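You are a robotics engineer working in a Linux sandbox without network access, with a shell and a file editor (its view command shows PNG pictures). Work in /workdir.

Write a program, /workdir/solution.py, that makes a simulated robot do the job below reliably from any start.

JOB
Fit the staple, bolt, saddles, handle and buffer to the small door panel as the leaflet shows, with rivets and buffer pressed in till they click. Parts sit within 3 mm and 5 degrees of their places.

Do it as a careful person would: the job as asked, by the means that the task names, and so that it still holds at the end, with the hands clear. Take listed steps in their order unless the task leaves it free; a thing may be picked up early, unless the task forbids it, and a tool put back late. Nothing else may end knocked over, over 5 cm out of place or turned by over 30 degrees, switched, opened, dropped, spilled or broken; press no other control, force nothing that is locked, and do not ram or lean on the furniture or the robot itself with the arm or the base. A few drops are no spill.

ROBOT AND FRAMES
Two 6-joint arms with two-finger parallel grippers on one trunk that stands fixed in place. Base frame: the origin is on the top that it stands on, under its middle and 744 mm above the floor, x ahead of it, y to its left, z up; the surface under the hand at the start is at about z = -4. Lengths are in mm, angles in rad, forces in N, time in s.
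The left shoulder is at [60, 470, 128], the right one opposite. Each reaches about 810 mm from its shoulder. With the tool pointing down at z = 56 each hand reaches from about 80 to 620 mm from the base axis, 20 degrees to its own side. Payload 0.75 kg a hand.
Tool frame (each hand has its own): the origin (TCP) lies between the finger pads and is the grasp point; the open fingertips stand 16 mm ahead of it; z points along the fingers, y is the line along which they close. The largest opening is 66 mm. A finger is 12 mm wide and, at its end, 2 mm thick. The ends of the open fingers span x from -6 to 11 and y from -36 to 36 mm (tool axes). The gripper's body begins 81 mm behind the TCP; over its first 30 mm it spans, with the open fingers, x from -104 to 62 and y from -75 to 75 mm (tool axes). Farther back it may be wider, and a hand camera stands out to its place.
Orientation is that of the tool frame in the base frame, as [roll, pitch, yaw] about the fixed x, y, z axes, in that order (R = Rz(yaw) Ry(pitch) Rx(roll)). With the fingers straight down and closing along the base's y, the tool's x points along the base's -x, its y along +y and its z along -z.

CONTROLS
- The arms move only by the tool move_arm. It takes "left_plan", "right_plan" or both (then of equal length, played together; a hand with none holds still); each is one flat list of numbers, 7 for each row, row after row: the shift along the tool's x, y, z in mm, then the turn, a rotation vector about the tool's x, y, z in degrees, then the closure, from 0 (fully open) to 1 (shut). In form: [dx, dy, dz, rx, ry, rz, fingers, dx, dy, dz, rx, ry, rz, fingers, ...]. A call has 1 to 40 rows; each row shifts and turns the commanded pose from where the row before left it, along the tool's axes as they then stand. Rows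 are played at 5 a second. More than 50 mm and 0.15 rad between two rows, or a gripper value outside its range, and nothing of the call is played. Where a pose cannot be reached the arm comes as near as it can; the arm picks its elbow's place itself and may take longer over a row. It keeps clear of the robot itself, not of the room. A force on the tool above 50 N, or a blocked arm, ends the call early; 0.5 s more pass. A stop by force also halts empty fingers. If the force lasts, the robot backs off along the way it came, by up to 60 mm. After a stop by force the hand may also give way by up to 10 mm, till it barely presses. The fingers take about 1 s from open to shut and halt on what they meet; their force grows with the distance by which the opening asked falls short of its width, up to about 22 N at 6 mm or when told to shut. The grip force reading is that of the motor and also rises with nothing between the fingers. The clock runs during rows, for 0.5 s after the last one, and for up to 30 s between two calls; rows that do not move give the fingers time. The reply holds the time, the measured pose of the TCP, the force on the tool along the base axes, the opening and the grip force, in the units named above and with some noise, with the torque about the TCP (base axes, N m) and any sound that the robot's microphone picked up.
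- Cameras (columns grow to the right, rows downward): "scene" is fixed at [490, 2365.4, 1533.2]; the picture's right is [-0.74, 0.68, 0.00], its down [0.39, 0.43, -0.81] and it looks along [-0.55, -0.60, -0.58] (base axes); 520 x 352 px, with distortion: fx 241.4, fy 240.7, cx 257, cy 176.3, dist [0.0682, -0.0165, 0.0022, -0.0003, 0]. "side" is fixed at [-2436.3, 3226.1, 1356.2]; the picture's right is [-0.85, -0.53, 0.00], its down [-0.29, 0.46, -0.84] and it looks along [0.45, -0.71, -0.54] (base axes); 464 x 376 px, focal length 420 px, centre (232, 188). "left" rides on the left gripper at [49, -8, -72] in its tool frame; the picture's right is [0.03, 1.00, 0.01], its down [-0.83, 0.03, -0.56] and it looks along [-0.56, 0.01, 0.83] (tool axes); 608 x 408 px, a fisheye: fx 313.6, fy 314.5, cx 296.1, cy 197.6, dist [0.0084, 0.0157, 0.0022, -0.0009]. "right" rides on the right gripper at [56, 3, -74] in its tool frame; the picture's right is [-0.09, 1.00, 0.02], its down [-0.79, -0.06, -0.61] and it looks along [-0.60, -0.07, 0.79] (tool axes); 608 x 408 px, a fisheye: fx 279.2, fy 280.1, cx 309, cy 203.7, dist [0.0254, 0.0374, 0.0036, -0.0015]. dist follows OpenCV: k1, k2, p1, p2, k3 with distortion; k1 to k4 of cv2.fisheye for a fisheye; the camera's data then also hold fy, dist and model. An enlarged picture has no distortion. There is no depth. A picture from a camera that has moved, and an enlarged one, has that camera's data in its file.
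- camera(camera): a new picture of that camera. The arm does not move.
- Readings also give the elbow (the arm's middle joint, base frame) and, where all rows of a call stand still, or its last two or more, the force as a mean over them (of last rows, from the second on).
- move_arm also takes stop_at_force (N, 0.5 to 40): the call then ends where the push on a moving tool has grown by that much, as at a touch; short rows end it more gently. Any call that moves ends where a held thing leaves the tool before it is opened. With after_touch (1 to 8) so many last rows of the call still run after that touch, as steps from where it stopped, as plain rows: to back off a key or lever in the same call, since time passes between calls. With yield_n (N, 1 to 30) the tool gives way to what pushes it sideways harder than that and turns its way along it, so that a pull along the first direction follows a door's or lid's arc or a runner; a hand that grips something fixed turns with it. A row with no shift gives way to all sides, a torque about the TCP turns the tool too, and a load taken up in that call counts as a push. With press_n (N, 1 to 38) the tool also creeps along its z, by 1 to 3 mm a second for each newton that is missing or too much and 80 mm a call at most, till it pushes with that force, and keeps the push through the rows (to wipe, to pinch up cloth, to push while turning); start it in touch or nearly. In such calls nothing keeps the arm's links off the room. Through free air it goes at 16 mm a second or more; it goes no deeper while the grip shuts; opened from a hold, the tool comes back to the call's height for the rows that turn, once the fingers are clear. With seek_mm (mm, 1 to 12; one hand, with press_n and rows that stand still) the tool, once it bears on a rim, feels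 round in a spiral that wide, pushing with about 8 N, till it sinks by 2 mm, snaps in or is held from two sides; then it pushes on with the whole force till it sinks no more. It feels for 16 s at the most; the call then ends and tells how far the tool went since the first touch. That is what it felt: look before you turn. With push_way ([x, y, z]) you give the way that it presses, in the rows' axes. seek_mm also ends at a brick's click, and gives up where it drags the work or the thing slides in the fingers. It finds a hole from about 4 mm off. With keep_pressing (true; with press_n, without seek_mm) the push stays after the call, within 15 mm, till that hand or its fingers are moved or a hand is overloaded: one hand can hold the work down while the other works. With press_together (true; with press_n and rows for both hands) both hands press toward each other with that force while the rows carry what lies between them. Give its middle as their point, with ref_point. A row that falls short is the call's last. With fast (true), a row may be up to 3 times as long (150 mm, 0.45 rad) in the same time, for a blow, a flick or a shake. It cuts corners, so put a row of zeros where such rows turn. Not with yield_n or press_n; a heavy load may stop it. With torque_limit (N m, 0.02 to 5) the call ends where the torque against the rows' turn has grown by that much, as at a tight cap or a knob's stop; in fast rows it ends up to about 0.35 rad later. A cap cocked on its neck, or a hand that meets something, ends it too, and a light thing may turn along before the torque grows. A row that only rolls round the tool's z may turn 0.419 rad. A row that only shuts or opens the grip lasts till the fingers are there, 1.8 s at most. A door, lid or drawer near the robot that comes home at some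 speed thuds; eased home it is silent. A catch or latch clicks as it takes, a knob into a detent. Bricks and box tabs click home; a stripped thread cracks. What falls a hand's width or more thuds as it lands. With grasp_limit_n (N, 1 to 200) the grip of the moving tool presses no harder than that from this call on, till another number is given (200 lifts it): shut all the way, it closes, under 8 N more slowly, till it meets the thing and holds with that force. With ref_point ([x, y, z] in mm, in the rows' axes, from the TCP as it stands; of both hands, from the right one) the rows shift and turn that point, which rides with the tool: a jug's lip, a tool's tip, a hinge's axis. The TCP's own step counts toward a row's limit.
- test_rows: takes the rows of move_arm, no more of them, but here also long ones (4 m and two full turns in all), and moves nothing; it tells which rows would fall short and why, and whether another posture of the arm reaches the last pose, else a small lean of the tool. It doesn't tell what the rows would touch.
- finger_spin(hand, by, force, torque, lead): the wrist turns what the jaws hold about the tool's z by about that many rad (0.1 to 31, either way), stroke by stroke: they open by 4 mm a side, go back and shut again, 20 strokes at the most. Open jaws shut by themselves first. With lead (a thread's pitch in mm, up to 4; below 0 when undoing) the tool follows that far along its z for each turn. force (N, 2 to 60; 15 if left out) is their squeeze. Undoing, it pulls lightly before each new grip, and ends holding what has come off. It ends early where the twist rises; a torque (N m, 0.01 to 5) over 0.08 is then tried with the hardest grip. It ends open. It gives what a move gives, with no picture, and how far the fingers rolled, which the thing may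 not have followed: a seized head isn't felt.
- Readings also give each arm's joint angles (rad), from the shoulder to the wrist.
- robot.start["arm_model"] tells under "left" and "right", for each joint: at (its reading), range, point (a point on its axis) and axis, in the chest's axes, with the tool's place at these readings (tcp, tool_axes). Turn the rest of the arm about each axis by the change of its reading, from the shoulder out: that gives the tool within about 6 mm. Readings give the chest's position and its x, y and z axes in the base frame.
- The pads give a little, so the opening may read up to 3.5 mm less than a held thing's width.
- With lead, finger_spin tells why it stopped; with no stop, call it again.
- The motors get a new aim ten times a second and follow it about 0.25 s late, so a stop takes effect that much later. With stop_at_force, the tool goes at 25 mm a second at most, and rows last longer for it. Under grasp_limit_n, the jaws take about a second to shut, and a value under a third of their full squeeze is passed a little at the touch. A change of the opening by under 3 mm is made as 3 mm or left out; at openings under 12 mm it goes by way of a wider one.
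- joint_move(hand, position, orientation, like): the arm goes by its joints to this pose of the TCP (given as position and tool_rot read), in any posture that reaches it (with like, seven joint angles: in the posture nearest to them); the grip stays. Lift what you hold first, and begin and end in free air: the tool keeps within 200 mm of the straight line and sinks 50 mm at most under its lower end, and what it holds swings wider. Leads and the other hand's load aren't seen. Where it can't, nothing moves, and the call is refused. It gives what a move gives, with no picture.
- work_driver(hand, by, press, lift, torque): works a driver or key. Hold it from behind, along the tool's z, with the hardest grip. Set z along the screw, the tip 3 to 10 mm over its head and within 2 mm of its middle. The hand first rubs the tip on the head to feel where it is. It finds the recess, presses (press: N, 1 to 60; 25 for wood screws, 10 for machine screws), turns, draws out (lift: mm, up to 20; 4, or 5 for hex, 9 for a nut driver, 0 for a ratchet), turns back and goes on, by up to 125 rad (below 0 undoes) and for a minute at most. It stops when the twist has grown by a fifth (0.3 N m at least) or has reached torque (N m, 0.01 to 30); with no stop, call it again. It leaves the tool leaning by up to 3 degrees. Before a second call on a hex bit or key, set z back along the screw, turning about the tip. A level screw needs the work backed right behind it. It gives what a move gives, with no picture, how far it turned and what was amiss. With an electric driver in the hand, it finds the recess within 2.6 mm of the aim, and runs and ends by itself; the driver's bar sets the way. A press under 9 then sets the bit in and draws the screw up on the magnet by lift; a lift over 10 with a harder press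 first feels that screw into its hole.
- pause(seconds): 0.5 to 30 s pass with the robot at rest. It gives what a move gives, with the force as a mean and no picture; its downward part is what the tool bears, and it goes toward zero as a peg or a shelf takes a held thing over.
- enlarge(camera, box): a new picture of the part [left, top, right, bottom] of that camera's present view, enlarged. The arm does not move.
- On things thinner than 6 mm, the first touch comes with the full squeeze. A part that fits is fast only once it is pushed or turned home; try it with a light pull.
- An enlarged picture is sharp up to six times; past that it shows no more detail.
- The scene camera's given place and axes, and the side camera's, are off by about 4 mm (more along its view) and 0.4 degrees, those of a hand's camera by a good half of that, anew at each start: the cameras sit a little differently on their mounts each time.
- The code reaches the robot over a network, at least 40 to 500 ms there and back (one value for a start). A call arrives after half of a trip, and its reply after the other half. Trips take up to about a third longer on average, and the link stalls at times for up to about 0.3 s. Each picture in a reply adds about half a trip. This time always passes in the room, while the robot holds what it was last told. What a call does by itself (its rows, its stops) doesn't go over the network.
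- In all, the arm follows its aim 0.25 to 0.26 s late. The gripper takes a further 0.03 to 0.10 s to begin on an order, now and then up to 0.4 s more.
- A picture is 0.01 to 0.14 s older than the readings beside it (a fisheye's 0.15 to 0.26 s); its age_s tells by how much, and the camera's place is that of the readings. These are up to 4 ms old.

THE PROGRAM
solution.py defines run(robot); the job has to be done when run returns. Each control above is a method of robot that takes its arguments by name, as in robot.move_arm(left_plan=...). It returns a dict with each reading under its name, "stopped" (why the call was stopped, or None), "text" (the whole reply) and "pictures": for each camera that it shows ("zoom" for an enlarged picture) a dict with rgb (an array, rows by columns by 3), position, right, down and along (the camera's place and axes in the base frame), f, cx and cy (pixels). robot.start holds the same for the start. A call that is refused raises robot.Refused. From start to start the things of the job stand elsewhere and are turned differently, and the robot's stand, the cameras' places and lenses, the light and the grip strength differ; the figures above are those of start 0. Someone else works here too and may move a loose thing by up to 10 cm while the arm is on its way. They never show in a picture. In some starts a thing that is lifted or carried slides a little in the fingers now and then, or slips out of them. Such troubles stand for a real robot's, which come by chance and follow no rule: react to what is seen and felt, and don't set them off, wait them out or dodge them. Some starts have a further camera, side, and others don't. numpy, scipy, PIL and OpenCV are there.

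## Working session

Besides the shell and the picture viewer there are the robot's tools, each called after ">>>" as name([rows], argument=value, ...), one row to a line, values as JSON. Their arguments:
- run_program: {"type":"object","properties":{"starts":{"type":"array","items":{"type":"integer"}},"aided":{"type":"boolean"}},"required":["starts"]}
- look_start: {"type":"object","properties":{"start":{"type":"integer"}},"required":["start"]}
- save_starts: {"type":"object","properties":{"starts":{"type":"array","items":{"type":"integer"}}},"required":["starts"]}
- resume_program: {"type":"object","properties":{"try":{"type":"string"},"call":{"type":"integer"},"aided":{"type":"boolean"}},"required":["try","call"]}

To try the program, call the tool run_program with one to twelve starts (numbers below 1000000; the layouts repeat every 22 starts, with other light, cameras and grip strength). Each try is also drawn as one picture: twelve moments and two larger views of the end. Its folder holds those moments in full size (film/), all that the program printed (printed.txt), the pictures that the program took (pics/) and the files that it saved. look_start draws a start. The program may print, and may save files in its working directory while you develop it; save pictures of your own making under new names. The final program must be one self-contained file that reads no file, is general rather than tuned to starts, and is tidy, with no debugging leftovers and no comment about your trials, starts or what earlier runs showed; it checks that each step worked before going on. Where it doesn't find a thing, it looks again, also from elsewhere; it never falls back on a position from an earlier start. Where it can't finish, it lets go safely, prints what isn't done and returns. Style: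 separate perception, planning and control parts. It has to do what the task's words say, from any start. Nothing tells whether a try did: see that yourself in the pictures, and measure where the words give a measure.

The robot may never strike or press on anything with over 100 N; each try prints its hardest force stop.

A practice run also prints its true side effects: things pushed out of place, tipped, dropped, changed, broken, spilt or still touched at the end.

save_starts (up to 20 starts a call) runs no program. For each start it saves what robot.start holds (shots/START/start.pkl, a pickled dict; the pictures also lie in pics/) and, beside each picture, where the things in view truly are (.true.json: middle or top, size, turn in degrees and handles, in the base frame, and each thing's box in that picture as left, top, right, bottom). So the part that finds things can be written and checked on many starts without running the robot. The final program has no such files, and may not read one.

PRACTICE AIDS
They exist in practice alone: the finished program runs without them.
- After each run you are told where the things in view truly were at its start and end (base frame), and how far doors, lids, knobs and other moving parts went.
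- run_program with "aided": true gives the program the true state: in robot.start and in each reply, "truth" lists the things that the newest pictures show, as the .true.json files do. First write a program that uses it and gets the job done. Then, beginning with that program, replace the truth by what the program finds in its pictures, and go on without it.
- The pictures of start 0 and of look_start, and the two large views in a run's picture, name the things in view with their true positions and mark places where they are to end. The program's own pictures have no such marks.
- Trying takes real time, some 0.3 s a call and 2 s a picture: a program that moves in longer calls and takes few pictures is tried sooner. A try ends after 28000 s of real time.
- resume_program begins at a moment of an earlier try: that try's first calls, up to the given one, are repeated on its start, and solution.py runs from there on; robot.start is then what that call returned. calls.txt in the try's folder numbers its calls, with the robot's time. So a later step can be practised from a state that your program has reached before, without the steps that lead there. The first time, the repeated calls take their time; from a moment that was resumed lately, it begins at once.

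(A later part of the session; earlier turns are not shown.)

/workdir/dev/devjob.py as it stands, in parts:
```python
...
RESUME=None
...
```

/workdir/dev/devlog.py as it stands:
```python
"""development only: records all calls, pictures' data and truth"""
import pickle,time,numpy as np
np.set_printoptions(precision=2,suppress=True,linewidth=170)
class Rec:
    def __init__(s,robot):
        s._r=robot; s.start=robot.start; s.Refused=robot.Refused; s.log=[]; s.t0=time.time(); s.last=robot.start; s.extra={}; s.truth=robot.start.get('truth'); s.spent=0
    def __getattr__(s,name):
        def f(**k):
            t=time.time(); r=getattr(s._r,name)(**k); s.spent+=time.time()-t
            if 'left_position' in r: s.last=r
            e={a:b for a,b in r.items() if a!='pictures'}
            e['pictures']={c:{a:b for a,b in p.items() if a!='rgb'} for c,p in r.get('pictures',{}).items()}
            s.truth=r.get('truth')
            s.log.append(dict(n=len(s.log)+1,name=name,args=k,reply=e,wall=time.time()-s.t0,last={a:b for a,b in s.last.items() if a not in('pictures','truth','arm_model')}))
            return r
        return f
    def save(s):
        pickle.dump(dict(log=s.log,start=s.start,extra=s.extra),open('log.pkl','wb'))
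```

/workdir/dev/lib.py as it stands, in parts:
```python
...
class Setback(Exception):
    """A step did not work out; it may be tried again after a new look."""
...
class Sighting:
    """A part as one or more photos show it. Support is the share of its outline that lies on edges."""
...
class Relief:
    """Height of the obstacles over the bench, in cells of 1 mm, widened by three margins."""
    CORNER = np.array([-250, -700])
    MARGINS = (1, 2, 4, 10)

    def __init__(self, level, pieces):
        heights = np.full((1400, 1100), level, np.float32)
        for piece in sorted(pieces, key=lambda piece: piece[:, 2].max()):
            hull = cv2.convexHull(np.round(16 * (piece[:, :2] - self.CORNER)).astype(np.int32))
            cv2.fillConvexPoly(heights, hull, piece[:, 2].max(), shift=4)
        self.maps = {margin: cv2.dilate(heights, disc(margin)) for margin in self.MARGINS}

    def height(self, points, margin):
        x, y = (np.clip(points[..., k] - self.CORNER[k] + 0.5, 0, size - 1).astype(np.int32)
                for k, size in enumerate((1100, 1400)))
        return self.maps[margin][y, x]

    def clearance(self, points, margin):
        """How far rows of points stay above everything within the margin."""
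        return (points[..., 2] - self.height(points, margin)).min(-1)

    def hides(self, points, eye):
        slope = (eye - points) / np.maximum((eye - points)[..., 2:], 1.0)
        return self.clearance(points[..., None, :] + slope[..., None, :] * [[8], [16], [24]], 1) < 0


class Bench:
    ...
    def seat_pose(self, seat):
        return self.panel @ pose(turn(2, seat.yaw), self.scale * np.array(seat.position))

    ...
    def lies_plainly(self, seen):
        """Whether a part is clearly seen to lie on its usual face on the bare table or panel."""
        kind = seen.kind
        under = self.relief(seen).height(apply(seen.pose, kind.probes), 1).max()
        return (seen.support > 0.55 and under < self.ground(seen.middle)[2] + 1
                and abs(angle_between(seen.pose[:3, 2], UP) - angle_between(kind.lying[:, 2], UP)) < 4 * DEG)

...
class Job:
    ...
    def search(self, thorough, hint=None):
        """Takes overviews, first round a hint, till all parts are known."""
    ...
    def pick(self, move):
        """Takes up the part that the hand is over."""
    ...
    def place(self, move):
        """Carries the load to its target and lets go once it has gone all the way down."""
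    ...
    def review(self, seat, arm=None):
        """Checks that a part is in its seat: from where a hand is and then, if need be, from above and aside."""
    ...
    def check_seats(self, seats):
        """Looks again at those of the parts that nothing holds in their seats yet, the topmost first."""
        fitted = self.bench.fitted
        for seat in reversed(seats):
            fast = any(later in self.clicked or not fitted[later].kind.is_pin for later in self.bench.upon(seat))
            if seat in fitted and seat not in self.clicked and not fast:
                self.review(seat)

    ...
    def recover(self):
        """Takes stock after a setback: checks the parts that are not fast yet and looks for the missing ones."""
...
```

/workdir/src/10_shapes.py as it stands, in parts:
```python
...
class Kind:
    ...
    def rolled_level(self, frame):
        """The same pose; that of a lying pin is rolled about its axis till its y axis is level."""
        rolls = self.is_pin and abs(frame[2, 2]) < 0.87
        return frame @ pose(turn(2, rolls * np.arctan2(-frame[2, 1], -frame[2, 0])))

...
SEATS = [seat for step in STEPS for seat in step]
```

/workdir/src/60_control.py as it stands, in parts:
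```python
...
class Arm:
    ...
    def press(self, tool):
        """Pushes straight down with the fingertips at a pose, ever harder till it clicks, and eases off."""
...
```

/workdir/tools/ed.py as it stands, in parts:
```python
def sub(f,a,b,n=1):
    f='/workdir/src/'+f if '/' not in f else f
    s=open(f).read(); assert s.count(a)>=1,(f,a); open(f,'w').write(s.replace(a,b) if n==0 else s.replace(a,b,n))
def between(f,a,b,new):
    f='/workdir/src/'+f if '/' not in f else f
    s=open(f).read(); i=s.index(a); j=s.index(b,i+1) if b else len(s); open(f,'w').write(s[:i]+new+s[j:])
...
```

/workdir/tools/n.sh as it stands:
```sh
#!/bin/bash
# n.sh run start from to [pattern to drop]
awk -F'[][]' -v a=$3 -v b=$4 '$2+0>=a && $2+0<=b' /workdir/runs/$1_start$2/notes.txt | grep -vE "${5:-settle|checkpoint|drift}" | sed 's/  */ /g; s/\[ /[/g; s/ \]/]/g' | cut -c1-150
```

```bash
cd /workdir && sed -n 260,480p src/70_job.py; cat dev/devjob.py; cat tools/build.py tools/ed.py
```

```text
    def lower(self, arm, kind, tool, lenient):
        """Lowers a part into its seat; tells whether it went in."""
        entry, nose = kind.entry - kind.proud, apply(self.load.held, -kind.entry * kind.is_pin * UP)
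        arm.glide(shifted(tool, (entry + 9) * UP))
        arm.settle(shifted(tool, (entry + 3.5) * UP), nose)
        stages = (((entry - 7, entry - 3.5), (-1, entry - 3.5)) if kind.is_pin
                  else ((4, np.clip(entry - 1, 6.5, 10)), (-2, 1.4 + lenient)))
        for height, at_most in stages:
            arm.glide(shifted(tool, height * UP), 2.0, free=False)
            say(' down', apply(arm.tool, nose) - apply(tool, nose), round(height, 1), round(entry, 1), arm.reply.get(arm.side + '_mean force'))  #DEV
            if (apply(arm.tool, nose) - apply(tool, nose))[2] > at_most:
                shot(arm.photo(apply(arm.tool, nose), 40), [], 'stuck0'); shot(self.arms[other(arm.side)].photo(apply(arm.tool, nose), 40), [], 'stuck1')  #DEV
                return False
            if height > 0 and not kind.is_pin:
                arm.settle(shifted(tool, height * UP), nose, 0.8)
        return True

    def place(self, move):
        """Carries the load to its target and lets go once it has gone all the way down."""
        kind, held = move.part.kind, self.load.held
        planned = move.target @ (move.grip.tool if move is self.load.move else invert(held))
        over = self.calibration.joints(move.side, shifted(planned, HOVER * UP))
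        arm = self.travel(move.side, over, apply(held, kind.probes))
        for attempt in range(6):
            tool = self.gauge(arm, move)
            if not move.final:
                arm.glide(shifted(tool, 8 * UP))
                arm.glide(shifted(tool, -1.5 * UP), 2.0, free=False)
                break
            if norm(to_twist(invert(arm.tool) @ tool)[3:]) > 7 * DEG:
                arm.glide(shifted(tool, HOVER * UP), rest=4)
            elif self.lower(arm, kind, tool, attempt >= 2):
                break
            else:
                arm.glide(shifted(tool, (kind.entry + 16) * UP), rest=4, free=False)
        else:
            raise Setback(f"the {kind.name} does not go into its seat")
        arm.ease(13)
        self.load, self.hint = None, move.target[:3, 3]
        arm.spread(move.grip.width + 6 if kind.is_pin and move.final else move.grip.opening)
        arm.glide(shifted(tool, HOVER * UP), rest=4, free=False)

    def review(self, seat, arm=None):
        """Checks that a part is in its seat: from where a hand is and then, if need be, from above and aside."""
        bench, kind, frame = self.bench, self.bench.kinds[seat.name], self.bench.seat_pose(seat)
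        bench.fitted.setdefault(seat, Sighting(kind, frame, 0, 0))
        self.hint, best = frame[:3, 3], None
        side, views = self.planner().two_views(apply(frame, kind.seated.middle), 200)
        for arm in itertools.chain([arm] if arm else [], (self.travel(side, q, opening=Arm.SPAN) for q in views)):
            seen = bench.find_seated(self.watch(arm, frame[:3, 3], kind.seated, frame), seat)
            best = max(filter(None, (best, seen)), key=lambda seen: seen.support, default=None)
            if best and bench.sits_well(best, seat):
                bench.fitted[seat] = best
                return
        bench.vacate(seat, best)

    def check_seats(self, seats):
        """Looks again at those of the parts that nothing holds in their seats yet, the topmost first."""
        fitted = self.bench.fitted
        for seat in reversed(seats):
            fast = any(later in self.clicked or not fitted[later].kind.is_pin for later in self.bench.upon(seat))
            if seat in fitted and seat not in self.clicked and not fast:
                self.review(seat)

    def carry(self, seat):
        """Brings a part to its seat, or one stage nearer to it."""
        for _ in range(4):
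            move = self.choose(seat)
            if not np.isfinite(move.cost):
                return self.rake(move.part)
            self.failed.append((move.side, move.grip))
            if self.approach(move):
                break
            self.failed.pop()
        else:
            raise Setback(f"the {seat.name} does not lie as it seemed to")
        arm = self.arms[move.side]
        self.pick(move)
        clicks = arm.clicks
        self.place(move)
        if not move.final:
            move.part.pose = move.part.kind.rolled_level(move.target)
            if not self.bench.lies_plainly(Sighting(move.part.kind, move.target, 1, 1)):
                return self.search(True, self.hint)
            self.bench.loose.append(move.part)
        else:
            self.review(seat, arm)
            if arm.clicks > clicks and seat in self.bench.fitted:
                self.clicked.add(seat)
            plates = [done for done in SEATS[:SEATS.index(seat)] if not self.bench.kinds[done.name].is_pin]
            self.check_seats(plates)
            for needed in plates + [seat]:
                if needed not in self.bench.fitted:
                    self.hint = self.bench.seat_pose(needed)[:3, 3]
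                    raise Setback(f"the {needed.name} is not in its seat")
        self.failed.pop()

    def press(self, seat):
        """Presses a pin till it clicks."""
        part = self.bench.fitted[seat]
        top = apply(self.bench.seat_pose(seat), part.kind.points[:, 2].max() * UP)
        side, tool = self.planner(part).pressing(top, self.busy)
        arm = self.travel(side, self.calibration.joints(side, shifted(tool, HOVER * UP)), opening=0)
        clicks, self.hint = arm.clicks, top
        tool = shifted(tool, self.bench.drift(arm.photo(top, 60), top))
        arm.glide(shifted(tool, 14 * UP))
        arm.settle(shifted(tool, 7 * UP), tolerance=1.0)
        try:
            arm.press(tool)
        finally:
            if arm.clicks > clicks:
                self.clicked.add(seat)
        arm.rise(HOVER)
        if seat not in self.clicked:
            raise Setback(f"the {seat.name} did not click")
        if not any(seat in self.bench.fitted for seat in self.open_seats()):
            self.check_seats(SEATS)

    def unload(self):
        """Lifts the working hand clear and lays down what it still holds, on a free spot if it can."""
        arm, load, relief = self.arms[self.busy or SIDES[0]], self.load, self.planner().relief
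        if load:
            self.hint = apply(arm.tool, FINGERTIP)
            load.setbacks += 1
            if load.setbacks > 2:
                self.load = None
                with contextlib.suppress(Setback):
                    arm.rise(min(-relief.clearance(apply(arm.tool @ load.held, load.move.part.kind.probes), 1), 0))
                arm.spread(load.move.grip.opening)
            else:
                arm.spread(0)
                self.load = load if arm.width > 1 else None
        height = relief.clearance(apply(arm.tool, FINGERTIP[None]), 10)
        if height < HOVER - 10:
            arm.rise(HOVER - max(height, 0))
        if self.load:
            move = self.planner().laying(load.move.part, load.move.side, load.move.grip, load.held)
            if not np.isfinite(move.cost):
                raise Setback(f"there is no room to lay the {move.part.kind.name} down")
            self.place(move)

    def recover(self):
        """Takes stock after a setback: checks the parts that are not fast yet and looks for the missing ones."""
        self.unload()
        bench, hint, seat = self.bench, self.hint, self.open_seats()[0]
        if hint is not None and bench.on_panel(hint, -40):
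            if seat not in bench.fitted and bench.kinds[seat.name] in bench.missing():
                self.review(seat)
            self.check_seats(SEATS)
        if bench.missing():
            self.search(True, hint)

    def open_seats(self):
        """The seats that still need work, in order. The pins of a step are all set before they are pressed."""
        fitted = self.bench.fitted if self.bench else {}
        return [seat for step in STEPS for seat in sorted(step, key=lambda seat: seat in fitted)
                if seat not in fitted or (fitted[seat].kind.is_pin and seat not in self.clicked)]

    def advance(self, seat):
        if not self.bench:
            self.calibrate()
        elif not self.surveyed:
            self.bench.find_leaflet()
            self.search(False)
            self.surveyed = True
        elif seat in self.bench.fitted:
            self.press(seat)
        else:
            self.carry(seat)

    def note(self, setback):
        """Reports a setback. A call that was cut short leaves the commands of both arms unknown."""
        print(f"Setback: {setback}")
        for arm in self.arms.values():
            arm.command_known = False

    def assemble(self):
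        tries, upset = dict.fromkeys(SEATS, 0), False
        while self.open_seats() and max(tries.values()) < self.PATIENCE:
            tries[self.open_seats()[0]] += 1
            try:
                if upset and self.surveyed:
                    self.recover()
                    checkpoint(self, 'recovered')  #DEV
                upset = False
                self.advance(self.open_seats()[0])
                checkpoint(self)  #DEV
            except (Setback, self.robot.Refused) as setback:
                self.note(setback)
                say('SETBACK', setback); checkpoint(self, 'upset'); watchdog()  #DEV
                upset = True

    def withdraw(self):
        """Lays down what is held and takes the hands away."""
        for _ in range(3):
            try:
                if self.bench:
                    self.unload()
                return self.park()
            except (Setback, self.robot.Refused) as setback:
                self.note(setback)

    def report(self):
        for seat in self.open_seats():
            state = "has not clicked" if self.bench and seat in self.bench.fitted else "is not fitted"
            print(f"Not done: part {SEATS.index(seat) + 1} of {len(SEATS)}, a {seat.name}, {state}.")
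        if not self.open_seats():
            print("All parts are fitted, and the rivets and the buffer have clicked.")


def run(robot):
    job = Job(robot)
    try:
        job.assemble()
    finally:
        job.withdraw()
        job.report()
"""development only: appended to the program; records, checkpoints, overlays"""
import sys,time,pickle,os,traceback; sys.path.insert(0,'/workdir/dev')
from devlog import *
from PIL import Image
def say(*a):
    if not REC: return VERBOSE and print(*a)
    with open('notes.txt','a') as f: print('[%d]'%len(REC.log),*[str(x).replace('np.float64','').replace('np.float32','').replace('np.','') for x in a],file=f)
def tw(T): return (to_twist(T)/[1,1,1,DEG,DEG,DEG]).round(2)
class _P(pickle.Pickler):
    def persistent_id(s,o):
        if isinstance(o,Rec): return 'robot'
        if isinstance(o,Seat): return 'seat%d'%SEATS.index(o)
        if isinstance(o,type) and globals().get(o.__name__) is o: return 'cls'+o.__name__
        if isinstance(o,np.ndarray) and o.ndim==3 and o.dtype==np.uint8: return 'rgb%d,%d'%o.shape[:2]
class _U(pickle.Unpickler):
    def persistent_load(s,k):
        if k[:3]=='rgb': return np.zeros(eval(k[3:])+(3,),np.uint8)
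        return REC if k=='robot' else SEATS[int(k[4:])] if k[:4]=='seat' else globals()[k[3:]]
def checkpoint(job,tag=''):
    if not job.bench: return
    keep=job.bench.overviews,job.calibration.sightings
    def bare(p):
        p=copy.copy(p); p.edge_maps={}
        for k in ('tone','hidden','grain'): p.__dict__.pop(k,None)
        return p
    job.bench.overviews=[bare(next(p for p in keep[0] if p.side==s)) for s in SIDES]
    job.calibration.sightings=[(bare(p),a,b) for p,a,b in keep[1]]; job.tag=tag
    _P(open('job%d.pkl'%len(REC.log),'wb')).dump(job); say('checkpoint',tag,'wall %.0f'%(time.time()-REC.t0))
    job.bench.overviews,job.calibration.sightings=keep
def restore(f):
    job=_U(open(f,'rb')).load(); B=job.bench; B.kinds=catalogue(B.scale)
    for p in B.loose+list(B.fitted.values()): p.kind=B.kinds[p.kind.name]
    return job
def shot(p,things,tag):
    if not REC: return
    im=p.rgb.copy()
    for t in things:
        if t is None: continue
        for u in outline(p,t.kind,t.pose,160)[1]: cv2.circle(im,tuple(np.round(u*16).astype(int)),12,(0,255,0),-1,cv2.LINE_AA,4)
    if p.camera[2,1]>0: im=im[::-1,::-1]
    Image.fromarray(im).save('v%04d_%s.jpg'%(len(REC.log),tag),quality=88)
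class Enough(BaseException): pass
SETBACKS=[0]; LIMIT=dict(setbacks=12,wall=1700)
def watchdog():
    SETBACKS[0]+=1
    if SETBACKS[0]>LIMIT['setbacks'] or time.time()-REC.t0>LIMIT['wall']: raise Enough()
REC=VERBOSE=None
MARKS=[]
RESUME=None
def run(robot):
    global REC
    REC=robot=Rec(robot)
    try:
        job=restore(RESUME) if RESUME else Job(robot)
        if RESUME and job.tag=='upset': job.recover()
        job.assemble(); job.withdraw(); job.report(); say('END open',len(job.open_seats()))
    except Enough: say('END gave up')
    except Exception: say('END crash',traceback.format_exc())
    finally: robot.save()
#!/usr/bin/env python3
"""build.py [extra.py…|lib]: joins src/*.py into dev/lib.py and solution.py. Lines that end in #DEV are kept only with extras."""
import glob,sys,re
full='\n\n'.join(open(f).read().strip('\n')+'\n' for f in sorted(glob.glob('/workdir/src/*.py')))
code=re.sub(r'.*#DEV\n','',full)
open('/workdir/dev/lib.py','w').write(full+'\nMARKS=[]\nsay=shot=lambda *a:None\n')
if len(sys.argv)>1 and sys.argv[1]=='lib': sys.exit()
open('/workdir/solution.py','w').write((full if sys.argv[1:] else code)+''.join('\n\n'+open(f).read() for f in sys.argv[1:]))
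def sub(f,a,b,n=1):
    f='/workdir/src/'+f if '/' not in f else f
    s=open(f).read(); assert s.count(a)>=1,(f,a); open(f,'w').write(s.replace(a,b) if n==0 else s.replace(a,b,n))
def between(f,a,b,new):
    f='/workdir/src/'+f if '/' not in f else f
    s=open(f).read(); i=s.index(a); j=s.index(b,i+1) if b else len(s); open(f,'w').write(s[:i]+new+s[j:])
H,S,C,R,B,P,K,J='00_head.py 10_shapes.py 20_camera.py 30_recognition.py 40_bench.py 50_planning.py 60_control.py 70_job.py'.split()
```

```bash
cd /workdir && python3 tools/build.py dev/devjob.py && cat dev/t_plan.py dev/t_seated.py dev/off.py && cd dev && (OMP_NUM_THREADS=1 timeout 500 python3 t_plan.py 0 1 2 3 4 5 6 7 8 9 10 11 > /tmp/plan.txt 2>&1 & OMP_NUM_THREADS=1 timeout 500 python3 t_seated.py 27 0 7 27 31 > /tmp/seated.txt 2>&1; wait); tail -40 /tmp/plan.txt; tail -60 /tmp/seated.txt
```

```text
import sys,time; sys.path.insert(0,'/workdir/dev')
from data import *
def offline_bench(k):
    L,cal,P=photos(survey_run(k)); P=[p for p in P if p.tag!='leaflet']
    cal.sightings=[(p,0,0) for p in P if p.tag!='survey']; B=Bench(cal); B.overviews=P; f='/workdir/dev/bench%d.pkl'%k
    B.find_leaflet()
    F,best=pickle.load(open(f,'rb'))
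    for kind,T in zip(B.furniture,F): B.furniture[kind]=None if T is None else Sighting(kind,T,1,1)
    B.loose=[Sighting(B.kinds[n],T,1,1) for _,n,T in best]; B.loose=[B.grounded(s,s.middle+300*UP) for s in B.loose]
    return cal,B
if __name__=='__main__':
  for k in map(int,sys.argv[1:]):
    cal,B=offline_bench(k); print(k,[x.name for x in B.missing()],end=' '); t0=time.time()
    job=Job.__new__(Job); job.calibration,job.bench,job.failed=cal,B,[]
    for seat in SEATS:
        o=seat.name[:3]+':'
        for it in range(4):
            try: m=job.choose(seat)
            except Setback as e: o+='FAIL%s'%job.hint; m=None; break
            if not np.isfinite(m.cost):
                s,T,w=job.planner(m.part).raking(m.part); o+='RAKE%s %s %s'%(s[0],to_twist(T),w); part=m.part; break
            o+='L'*(m.leeway>0)
            part=m.part; pl=job.planner(part)
            tl=lambda T:np.arccos(min(1,-(T@m.grip.tool)[2,2]))/DEG
            o+='%s%.0f(%d,%d)'%(m.side[0],m.cost,tl(part.pose),tl(m.target))
            try: o+='.'*(len(pl.route(m.side,*cal.joints(m.side,shifted(np.array([part.pose,m.target])@m.grip.tool,40*UP)),m.grip.width,apply(invert(m.grip.tool),part.kind.probes)))>3)
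            except Setback: o+='NOROUTE'
            part.pose=m.target
            if m.final: break
            o+='>'
        print(o,end=' ')
        if m: B.loose.remove(part)
        B.fitted[seat]=Sighting(B.kinds[seat.name],B.seat_pose(seat),1,1)
    print('%.0fs'%(time.time()-t0))
"""find_seated on filled and on empty seats, in the photo pairs of a run"""
import sys; sys.path.insert(0,'/workdir/dev')
from off import *
out=[]
def spy(*a):
    if a[0]==' seated': out.append(a)
lib.say=spy
run=int(sys.argv[1])
for k in map(int,sys.argv[2:]):
    R=Run(run,k); T={};F={}
    for n,l in R.notes(' seated'):
        job=R.job(n); B=job.bench
        for i,seat in enumerate(SEATS):
            kind=B.kinds[seat.name]; frame=B.seat_pose(seat)
            P=[R[n-1],R[n]]
            if P[0].shows(apply(frame,kind.seated.points)).mean()<0.5 or not P[0].inside(P[0].project(frame[:3,3]),60): continue
            there=seat in B.fitted
            if not there and any(s not in B.fitted for s in SEATS[:max(0,i-2)]): continue
            if there and np.random.rand()<0.7: continue
            P[1]=P[1].without(sum(hand_pieces(P[0].width),[]),P[0].tool,1.5)
            for p in P: p.correct(-B.drift(p.without(kind.seated.pieces,frame,2.5),frame[:3,3]))
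            r=B.find_seated(P,seat); a=out[-1]
            (T if there else F).setdefault(seat.name,[]).append((a[5] if kind.is_pin else a[4],n,i))
    print(k,'true min',{a:(float(min(b)[0]),)+min(b)[1:] for a,b in T.items()}); print(k,'empty max',{a:(float(max(b)[0]),)+max(b)[1:] for a,b in F.items()},flush=True)
"""offline access to a run that has checkpoints"""
import sys,glob,time; sys.path.insert(0,'/workdir/dev')
import lib
exec(open('/workdir/dev/devjob.py').read(),lib.__dict__)
from data import *
from lib import restore,tw
class Run:
    def __init__(s,r,k):
        s.path='/workdir/runs/%03d_start%d'%(r,k); s.L,s.Z=load(s.path); s.log=s.L['log']
        s.cks=sorted(int(re.findall(r'job(\d+)',f)[0]) for f in glob.glob(s.path+'/job*.pkl')); s.cal=s.job(9999).calibration if s.cks else None
    def job(s,n): return restore(s.path+'/job%d.pkl'%max([c for c in s.cks if c<=n] or s.cks[:1]))
    def __getitem__(s,n):
        e=[e for e in s.Z if e['n']==n][0]; cal=s.cal
        side=e['args']['camera']; pic=dict(e['pic'],rgb=rgb(e))
        q=cal.arms[side].inverse(stated_camera(pic)@invert(cal.mounts[side]))
        p=Photo(pic,side,q,e['last'][side+'_width'],cal); p.e=e; return p
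    def truth(s,n,name=''): return [t for t in s.log[n-1]['reply'].get('truth') or [] if name in t['name']]
    def q(s,n,side): return s.cal.arms[side].inverse(stated_tool(s.log[n-1]['last'],side))
    def notes(s,pat): return [(int(l[1:l.index(']')]),l[l.index(']')+1:].strip()) for l in open(s.path+'/notes.txt') if l[0]=='[' and re.search(pat,l)]
def nums(l): return [float(x) for x in re.findall(r'-?\d+\.?\d*(?:e-?\d+)?',l)]
0 [] sta:r1(0,0) riv:r3(34,44) riv:r2(29,49) bol:l8(4,9)>r1(0,0) sad:r1(0,0) sad:r1(0,0) riv:r3(28,49) riv:r5(23,54) riv:r8(0,0)>r2(28,49) riv:r9(14,14)>r3(33,44) han:l1(0,0) riv:r17(0,0)>r4(28,49) riv:RAKEr [ 217.76 -355.79   20.97   -1.91    2.49    0.  ] [-21.25   5.69   0.  ] buf:r3(35,54) 23s
1 [] sta:r1(0,0) riv:r3(29,49) riv:r4(23,54) bol:l2(20,19) sad:r1(10,9) sad:r1(0,0) riv:l5(28,49) riv:r4(28,49) riv:r4(28,49) riv:r5(23,54) han:l1(0,0) riv:r8(0,0)>l3(28,49) riv:l8(15,14)>l2(28,49) buf:r3(34,54) 13s
2 [] sta:r1(0,0) riv:r4(29,49) riv:r3(29,49) bol:l5(32,29). sad:r1(0,0) sad:r8(19,19) riv:r3(34,44) riv:r4(28,49) riv:r3(28,49) riv:r5(24,54) han:l1(0,0) riv:r9(14,14)>l3(28,49) riv:l9(15,14)>l2(28,49) buf:r3(35,54) 11s
3 [] sta:r1(0,0) riv:r3(29,49). riv:r3(23,54) bol:l5(11,9) sad:r1(10,9). sad:l3(20,20) riv:r3(28,49) riv:r3(33,44) riv:r2(28,49) riv:r13(15,14)>r3(33,44) han:l1(0,0) riv:r9(0,0)>l4(23,54) riv:r8(15,14)>r2(28,49) buf:r5(35,54) 15s
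4 [] sta:r1(0,0) riv:r3(23,54) riv:r3(23,54) bol:l2(7,9) sad:r1(9,9) sad:r1(10,10) riv:r3(34,44) riv:r4(28,49) riv:r3(34,44) riv:l4(28,49) han:l1(0,0) riv:r9(0,0)>l3(28,49) riv:r6(23,54) buf:r9(0,0)>r3(35,54) 9s
5 [] sta:r1(0,0) riv:r3(24,54) riv:r3(23,54) bol:l6(27,29) sad:r1(10,9) sad:r1(19,20) riv:r4(33,44) riv:r7(33,44) riv:r8(0,0)>r3(28,49) riv:r8(14,14)>r3(33,44) han:l1(0,0) riv:r9(0,0)>l3(33,44) riv:l10(29,29)>l2(28,49) buf:r8(0,0)>r3(35,54) 16s
6 [] sta:r1(0,0) riv:r4(24,54) riv:r4(24,54) bol:l2(5,9). sad:r1(10,10) sad:r1(0,0) riv:r3(23,54). riv:r3(29,49) riv:r2(28,49) riv:r3(34,44) han:l1(0,0) riv:r12(14,14)>r5(33,44). riv:r9(15,14)>r3(33,44) buf:r8(0,0)>r3(35,54) 12s
7 [] sta:r1(0,0) riv:r3(29,49) riv:r3(24,54) bol:Ll9(3,0)>r1(0,0) sad:r1(10,9) sad:r1(0,0) riv:r4(24,54) riv:r3(29,49) riv:r3(28,49) riv:r12(14,14)>r3(33,44) han:l1(0,0) riv:r9(0,0)>l3(28,49) riv:r8(0,0)>r2(28,49) buf:r11(30,29)>r3(35,54) 22s
8 [] sta:r4(20,19) riv:r3(23,54) riv:r4(24,54) bol:l3(27,29) sad:r1(9,10) sad:r1(0,0) riv:r4(33,44) riv:r4(29,49) riv:r4(23,54) riv:r5(23,54) han:l1(0,0) riv:r9(14,14)>l3(33,44) riv:r4(23,54) buf:r8(0,0)>r3(35,54) 11s
9 [] sta:r1(0,0) riv:r3(34,44) riv:r4(24,54) bol:Ll10(4,0) sad:r2(10,9) sad:r2(9,9) riv:r8(0,0)>r2(28,49). riv:r8(0,0)>r3(33,44) riv:r8(0,0)>r2(28,49) riv:r13(15,14)>r3(33,44) han:l1(0,0) riv:r11(14,14)>r4(28,49). riv:r17(15,14)>r3(33,44) buf:r3(34,54) 28s
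10 [] sta:r1(0,0) riv:r3(34,44) riv:r3(29,49) bol:l1(2,0) sad:r1(10,9) sad:r1(0,0) riv:r4(28,49) riv:r3(33,44) riv:r4(24,54) riv:r9(15,14)>r3(33,44) han:l5(9,10) riv:r11(15,14)>l5(23,54) riv:r8(0,0)>r3(28,49) buf:r8(0,0)>r3(35,54) 14s
11 [] sta:r1(9,9) riv:l4(23,54) riv:r3(23,54) bol:l6(4,0)>r1(0,0) sad:r1(0,0) sad:r1(0,0) riv:r3(29,49) riv:r4(29,49) riv:r4(23,54) riv:r5(23,54) han:l1(10,9) riv:r11(14,14)>r6(38,39) riv:r9(0,0)>r2(28,49) buf:r4(34,54) 19s
0 true min {'rivet': (-0.36, 507, 11), 'staple': (0.56, 217, 0), 'saddle': (0.59, 342, 4), 'handle': (0.84, 408, 10), 'buffer': (1.12, 547, 13)}
0 empty max {'rivet': (-0.13, 234, 7), 'bolt': (0.13, 120, 3), 'saddle': (0.26, 217, 5), 'handle': (0.23, 342, 10)}
7 true min {'staple': (0.65, 101, 0), 'rivet': (-0.01, 482, 7), 'saddle': (0.46, 262, 4), 'handle': (0.68, 518, 10)}
7 empty max {'rivet': (-0.09, 101, 2), 'bolt': (0.11, 123, 3), 'saddle': (0.17, 202, 4), 'buffer': (-0.4, 482, 13)}
27 true min {'rivet': (0.52, 180, 1), 'staple': (0.46, 240, 0), 'bolt': (0.47, 417, 3), 'saddle': (0.52, 308, 4), 'handle': (0.79, 573, 10)}
27 empty max {'rivet': (-0.08, 417, 9), 'bolt': (0.12, 145, 3), 'saddle': (0.22, 240, 4)}
31 true min {'staple': (0.63, 117, 0), 'rivet': (0.22, 628, 8), 'bolt': (0.51, 628, 3), 'saddle': (0.54, 233, 5)}
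31 empty max {'rivet': (0.04, 93, 2), 'bolt': (0.12, 138, 3), 'saddle': (0.24, 189, 4)}
```

```bash
cd /workdir && ls runs/027_start0/*.pkl | tr '\n' ' '; bash tools/n.sh 27 0 405 470 'drift' | cut -c1-200
```

```text
runs/027_start0/job100.pkl runs/027_start0/job120.pkl runs/027_start0/job122.pkl runs/027_start0/job135.pkl runs/027_start0/job160.pkl runs/027_start0/job169.pkl runs/027_start0/job177.pkl runs/027_start0/job193.pkl runs/027_start0/job217.pkl runs/027_start0/job234.pkl runs/027_start0/job252.pkl runs/027_start0/job271.pkl runs/027_start0/job293.pkl runs/027_start0/job301.pkl runs/027_start0/job311.pkl runs/027_start0/job324.pkl runs/027_start0/job342.pkl runs/027_start0/job35.pkl runs/027_start0/job355.pkl runs/027_start0/job373.pkl runs/027_start0/job381.pkl runs/027_start0/job389.pkl runs/027_start0/job408.pkl runs/027_start0/job422.pkl runs/027_start0/job441.pkl runs/027_start0/job452.pkl runs/027_start0/job465.pkl runs/027_start0/job507.pkl runs/027_start0/job517.pkl runs/027_start0/job525.pkl runs/027_start0/job547.pkl runs/027_start0/job564.pkl runs/027_start0/job82.pkl runs/027_start0/log.pkl awk: fatal: cannot open file `/workdir/runs/27_start0/notes.txt' for reading: No such file or directory
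```

```bash
cd /workdir && bash tools/n.sh 027 0 405 470 'drift' | cut -c1-200; sed -n 436,443p runs/027_start0/calls.txt | cut -c1-150
```

```text
[408] seated handle [0.37 -0.38 0.11 0.14 0.08 0.03] 0.65 0.84 1.09
[408] checkpoint wall 743
[408] move rivet 11 right False 17.0 [426.63 -199.82 -0.31] grip 87 to [421.48 -414.48 0.81] leeway 0
[411] pick moved [0.4 0.69 0.07] 0.8 0.82 1.0 0.7
[413] settle 1 [0.84 0.25 0.34]
[414] at grip [-0.59 1.5 -0.21] [-1.73, -1.09, 5.74]
[415] shut 19.9 20.8 [-0.1 -2.38 -0.47]
[418] held [0.18 -0.59 -0.29 -0.59 0.27 -1.29] 0.84 19.9
[422] checkpoint wall 767
[422] move rivet 11 right True 5.9 [420. -420. -0.34] grip 2 to [372.58 -12.37 31.53] leeway 0
[424] pick moved [0.5 0.91 0.2] 1.1 0.73 1.0 0.7
[426] settle 1 [-0.67 -0.12 0.02]
[427] at grip [-0.24 -0.52 0.13] [-1.75, 0.3, 7.38]
[428] shut 9.1 10.5 [-2.49 0.83 0.08]
[432] held [0.56 -0.17 -1.04 -4.41 -0.16 -4.39] 0.86 9.1
[435] settle 2 [0.15 -0.32 -0.51]
[436] down [0.15 0.34 3.75] 4.0 11.0 [0.01, 0.04, 1.04]
[437] down [-0.03 0.74 -0.58] -1 11.0 [1.73, -0.01, 3.67]
[441] seated rivet [-0.29 0.07 1.39 -0.39 0.03 0.01] 1.46 0.8 1.05
[441] checkpoint wall 799
[441] move rivet 12 right True inf [212.33 -365.18 -0.29] grip 0 to [269.66 -3.71 31.53] leeway 3
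[443] pick moved [-0.01 -0.02 0.1] 0.2 0.67 1.0 0.79
[445] settle 1 [0.13 -0.1 -0.16]
[446] rake from [1.87 1.09 0.17] [-21.25 5.69 0.] 8.826941712733806
[447] rake to [-20.62 5.73 -0.65] 2.840316883729701
[450] overview 0 right ['rivet']
[451] suspect rivet [346.7 -80.22 28.38] 0.73 ('rivet', (0.46), (1.0), False_)
[452] suspect rivet [206.52 -364.29 -0.38] 0.7 ('rivet', (0.75), (1.0), True_)
[452] checkpoint wall 819
[452] move rivet 12 right False 14.5 [206.43 -363.58 -0.34] grip 12 to [421.48 -414.48 0.81] leeway 0
[454] pick moved [0.11 0.41 0.28] 0.6 0.76 1.0 0.75
[456] settle 1 [-0.34 0.41 0.14]
[457] at grip [0.2 0.56 -0.39] [-5.76, -4.18, 23.02]
[458] shut 3.8 4.8 [0.47 0.79 -0.4]
[461] held [0.69 0.07 -0.21 0.08 0.8 -0.04] 0.77 3.5
[465] checkpoint wall 840
[465] move rivet 12 right True 4.1 [420. -420. -0.34] grip 2 to [269.66 -3.71 31.53] leeway 0
[467] pick moved [0.43 0.21 0.21] 0.5 0.72 1.0 0.75
[469] settle 1 [-0.46 -0.61 0.46]
[470] at grip [0.37 0.13 0.61] [-0.58, 0.66, 4.5]
436 860.9 s move_arm
437 862.6 s move_arm
438 863.9 s move_arm
439 867.0 s move_arm
440 867.1 s enlarge
441 867.4 s enlarge
442 873.4 s move_arm
443 873.5 s enlarge
```

```bash
cd /workdir && cat > /tmp/e.py <<'EOF'
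import sys; sys.path.insert(0,'/workdir/tools')
from ed import *
sub(B,'widened by three margins','widened by several margins')
between(J,'        arm = self.arms[move.side]\n        self.pick(move)','    def press(self, seat)','''        arm, kind = self.arms[move.side], move.part.kind
        self.pick(move)
        clicks = arm.clicks
        self.place(move)
        if move.final:
            self.confirm(seat, arm, kind.is_pin and arm.clicks > clicks)
        elif self.bench.lies_plainly(Sighting(kind, move.target, 1, 1)):
            move.part.pose = kind.rolled_level(move.target)
            self.bench.loose.append(move.part)
        else:
            return self.search(True, self.hint)
        self.failed.pop()

    def confirm(self, seat, arm, clicked):
        """Checks that a part that was just let go is in its seat, and that it has dislodged none before it."""
        bench, kind = self.bench, self.bench.kinds[seat.name]
        if clicked:
            bench.fitted[seat] = Sighting(kind, bench.seat_pose(seat), 1, 1)
            self.clicked.add(seat)
        else:
            self.review(seat, arm)
        plates = [done for done in SEATS[:SEATS.index(seat)] if not bench.kinds[done.name].is_pin]
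        self.check_seats(plates)
        for needed in plates + [seat]:
            if needed not in bench.fitted:
                self.hint = bench.seat_pose(needed)[:3, 3]
                raise Setback(f"the {needed.name} is not in its seat")

''')
sub('/workdir/dev/devjob.py',"if RESUME and job.tag=='upset': job.recover()","if RESUME and HOOK: exec(HOOK)\n        if RESUME and job.tag=='upset': job.recover()")
sub('/workdir/dev/devjob.py',"RESUME=None","RESUME='/workdir/runs/027_start0/job441.pkl'\nHOOK='job.hint=job.bench.seat_pose(SEATS[10])[:3,3]; job.tag=\"upset\"'")
EOF
python3 /tmp/e.py && python3 tools/build.py dev/devjob.py && grep -n "RESUME\|HOOK" dev/devjob.py
```

```text
49:RESUME='/workdir/runs/027_start0/job441.pkl'
50:HOOK='job.hint=job.bench.seat_pose(SEATS[10])[:3,3]; job.tag="upset"'
55:        job=restore(RESUME) if RESUME else Job(robot)
56:        if RESUME and HOOK: exec(HOOK)
57:        if RESUME and job.tag=='upset': job.recover()
```

>>> resume_program(try="027_start0", call=441, aided=true)

```text
start 0: the program ran to its end; ended at 1220 s after 178 calls; force stops 0; side effects: none; picture: runs/028_start0/film.png
truly, at the start (base frame, mm): wide-footed staple middle [24.0, -176.0, 8.0], turned -69.0 degrees; heavy hasp bolt middle [416.0, 237.0, 14.0], turned 94.0 degrees; bolt saddle middle [279.0, -486.0, 2.0], turned -23.0 degrees; bolt saddle middle [398.0, -383.0, 2.0], turned -130.0 degrees; pull handle middle [100.0, 195.0, 13.0], turned 59.0 degrees; brass rivet middle [428.0, -196.0, 0.0], turned 35.0 degrees; brass rivet middle [454.0, -277.0, 0.0], turned -32.0 degrees; brass rivet middle [215.0, -363.0, 0.0], turned -117.0 degrees; brass rivet middle [405.0, -266.0, 0.0], turned 146.0 degrees; brass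 rivet middle [336.0, -314.0, 0.0], turned 22.0 degrees; brass rivet middle [446.0, -428.0, 0.0], turned 90.0 degrees; brass rivet middle [139.0, -81.0, 0.0], turned -55.0 degrees; rubber buffer middle [195.0, -282.0, 4.0], turned 107.0 degrees; small door panel middle [315.0, -86.0, 15.0], turned -94.0 degrees; door leaflet middle [617.0, -23.0, 139.0], turned -94.0 degrees
truly, at the end (base frame, mm): wide-footed staple middle [295.0, -140.0, 37.0], turned -94.0 degrees; heavy hasp bolt middle [309.0, -146.0, 30.0], turned -95.0 degrees; bolt saddle middle [341.0, -192.0, 31.0], turned 86.0 degrees; bolt saddle middle [349.0, -86.0, 31.0], turned -94.0 degrees; pull handle middle [321.0, -5.0, 42.0], turned -95.0 degrees; brass rivet middle [319.0, -191.0, 21.0], turned 139.0 degrees; brass rivet middle [270.0, -1.0, 21.0], turned 126.0 degrees; brass rivet middle [327.0, -85.0, 21.0], turned -79.0 degrees; brass rivet middle [293.0, -163.0, 21.0], turned -78.0 degrees; brass rivet middle [297.0, -117.0, 21.0], turned 133.0 degrees; brass rivet middle [371.0, -88.0, 21.0], turned -17.0 degrees; brass rivet middle [363.0, -194.0, 21.0], turned -29.0 degrees; rubber buffer middle [241.0, -181.0, 26.0], turned 167.0 degrees; hinge carton middle [297.0, 674.0, 4.0], turned -14.0 degrees; small door panel middle [316.0, -85.0, 15.0], turned -94.0 degrees
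All parts are fitted, and the rivets and the buffer have clicked.
```

```bash
cd /workdir && bash tools/n.sh 028 0 0 200 'drift\|settle\|down\|at grip\|checkpoint' | grep -v "drift\|settle\|down \|at grip\|checkpoint" | cut -c1-170
```

```text
[4] seated rivet [-0.3 0.14 1.33 0.23 -0.03 -0.01] 1.39 0.83 1.08
[8] seated handle [0.33 -4.04 1.21 -0. 0.82 5.23] 9.88 0.84 1.09
[11] seated handle [0.31 -4.05 1.27 -0.12 0.78 5.28] 9.95 0.8 1.05
[11] move handle 10 right False 48.3 [372.74 -12.08 21.73] grip 136 to [141.38 54.84 3.61] leeway 0
[13] pick moved [1.41 0.92 -0.25] 1.7 0.61 1.0 0.83
[17] shut 9.1 10.5 [1.42 0.13 -0.16] 7
[20] held [-0.56 -0.1 0.06 0.01 -0.07 0.01] 0.86 9.1
[26] overview 0 right ['rivet']
[27] suspect rivet [141.32 58.54 -0.33] 0.55 ('rivet', (0.49), (1.0), False_)
[28] suspect rivet [-85.2 -151.17 -0.31] 0.53 None
[32] examined rivet [140.45 58.64 0.19] tilt 79 gap 0.5 0.74 0.99
[32] move handle 10 right True 0.7 [321.35 -12.1 42.46] grip 40 to [321.12 -8.04 24.32] leeway 0
[34] pick moved [1.15 2.48 -0.01] 5.1 0.84 1.0 0.84
[38] shut 7.3 8.4 [0.22 -0.22 -0.41] 1
[42] held [-0.36 -0.06 1.59 0.03 0.04 -0.] 0.78 7.3
[50] seated handle [0.24 0.39 0.23 0.04 -0.19 0.06] 0.68 0.81 1.06
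[50] move rivet 11 right True 5.2 [140.47 58.63 -0.3] grip 6 to [372.58 -12.37 31.53] leeway 0
[52] pick moved [-0.36 0.11 0.04] 0.4 0.73 1.0 0.74
[56] shut 9.1 10.5 [-2.27 1.92 0.53] 8
[60] held [-0.01 0.24 0.46 1.49 -0.44 -0.01] 0.73 9.1
[70] seated rivet [0.33 -0.11 1.36 -0.32 0.02 -0.01] 1.43 0.83 1.08
[73] seated handle [-0.16 -0.21 0.22 0.08 -0.18 -0.14] 0.58 0.85 1.1
[73] move rivet 12 right True inf [212.33 -365.18 -0.29] grip 0 to [269.66 -3.71 31.53] leeway 3
[75] pick moved [-0.19 0.07 0.23] 0.4 0.72 1.0 0.79
[79] rake from [1.66 -0.62 -0.04] [-21.25 5.69 0.] 8.380232693666688
[80] rake to [-20.07 6.71 0.4] 2.571536505671269
[83] overview 0 right ['rivet']
[84] suspect rivet [344.44 -93.09 28.37] 0.68 ('rivet', (0.38), (1.0), False_)
[85] suspect rivet [206.3 -363.56 -0.37] 0.67 ('rivet', (0.76), (1.0), True_)
[85] move rivet 12 right False 14.4 [206.12 -362.86 -0.34] grip 9 to [421.48 -414.48 0.81] leeway 0
[87] pick moved [0.35 0.18 0.22] 0.5 0.68 1.0 0.76
[92] shut 3.5 4.8 [1.12 0.1 -0.15] 7
[95] held [0.88 0.09 -0.01 -0.05 2.48 0.01] 0.49 3.5
[99] move rivet 12 right True 2.4 [420. -420. -0.34] grip 4 to [269.66 -3.71 31.53] leeway 0
[101] pick moved [-0.13 -0.91 0.16] 1.0 0.75 1.0 0.76
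[105] shut 9.1 10.5 [-2.57 1.86 0.31] 9
[109] held [0.02 -0.78 -1.16 -0.12 -1.26 -0.04] 0.65 9.1
[119] seated rivet [0.16 -0.08 1.44 0.16 -0.22 0.] 1.48 0.84 1.09
[122] seated handle [-0.43 -0.14 0.2 0.07 -0.21 -0.19] 0.71 0.85 1.1
[129] !! snap None
[129] press 10 7.3 [-0.37 -0.34 -0.12] 1
[138] !! snap None
[138] press 5 6.2 [-0.01 -0.52 0.21] 1
[140] move buffer 13 right True 3.3 [192.5 -284.04 4.28] grip 2 to [239.18 -183.49 26.52] leeway 0
[142] pick moved [-0.35 0.9 0.04] 1.0 0.8 1.0 0.8
[147] shut 15.0 17.2 [0.7 0.51 0.78] 3
[151] held [-0.43 0.09 -0.44 0.54 -0.96 0.01] 0.79 15.0
[162] seated buffer [-0.16 0.15 1.4 0.37 0.09 0.01] 1.47 0.75 1.0
[175] !! snap None
[175] press 40 24.2 [-0.5 0.29 0.07] 1
[178] END open 0
```

```bash
cd /workdir && python3 - <<'EOF'
import re
s=open('dev/devjob.py').read()
s=re.sub(r"RESUME='.*'\nHOOK='.*'\n","RESUME=None\nHOOK=None\n",s)
open('dev/devjob.py','w').write(s)
EOF
python3 tools/build.py dev/devjob.py && grep -n "^RESUME\|^HOOK" solution.py; df -h /workdir | tail -1; du -sh runs
```

```text
2196:RESUME=None
2197:HOOK=None
/dev/vda        252G  8.5G   73G  11% /
7.0G	runs
```

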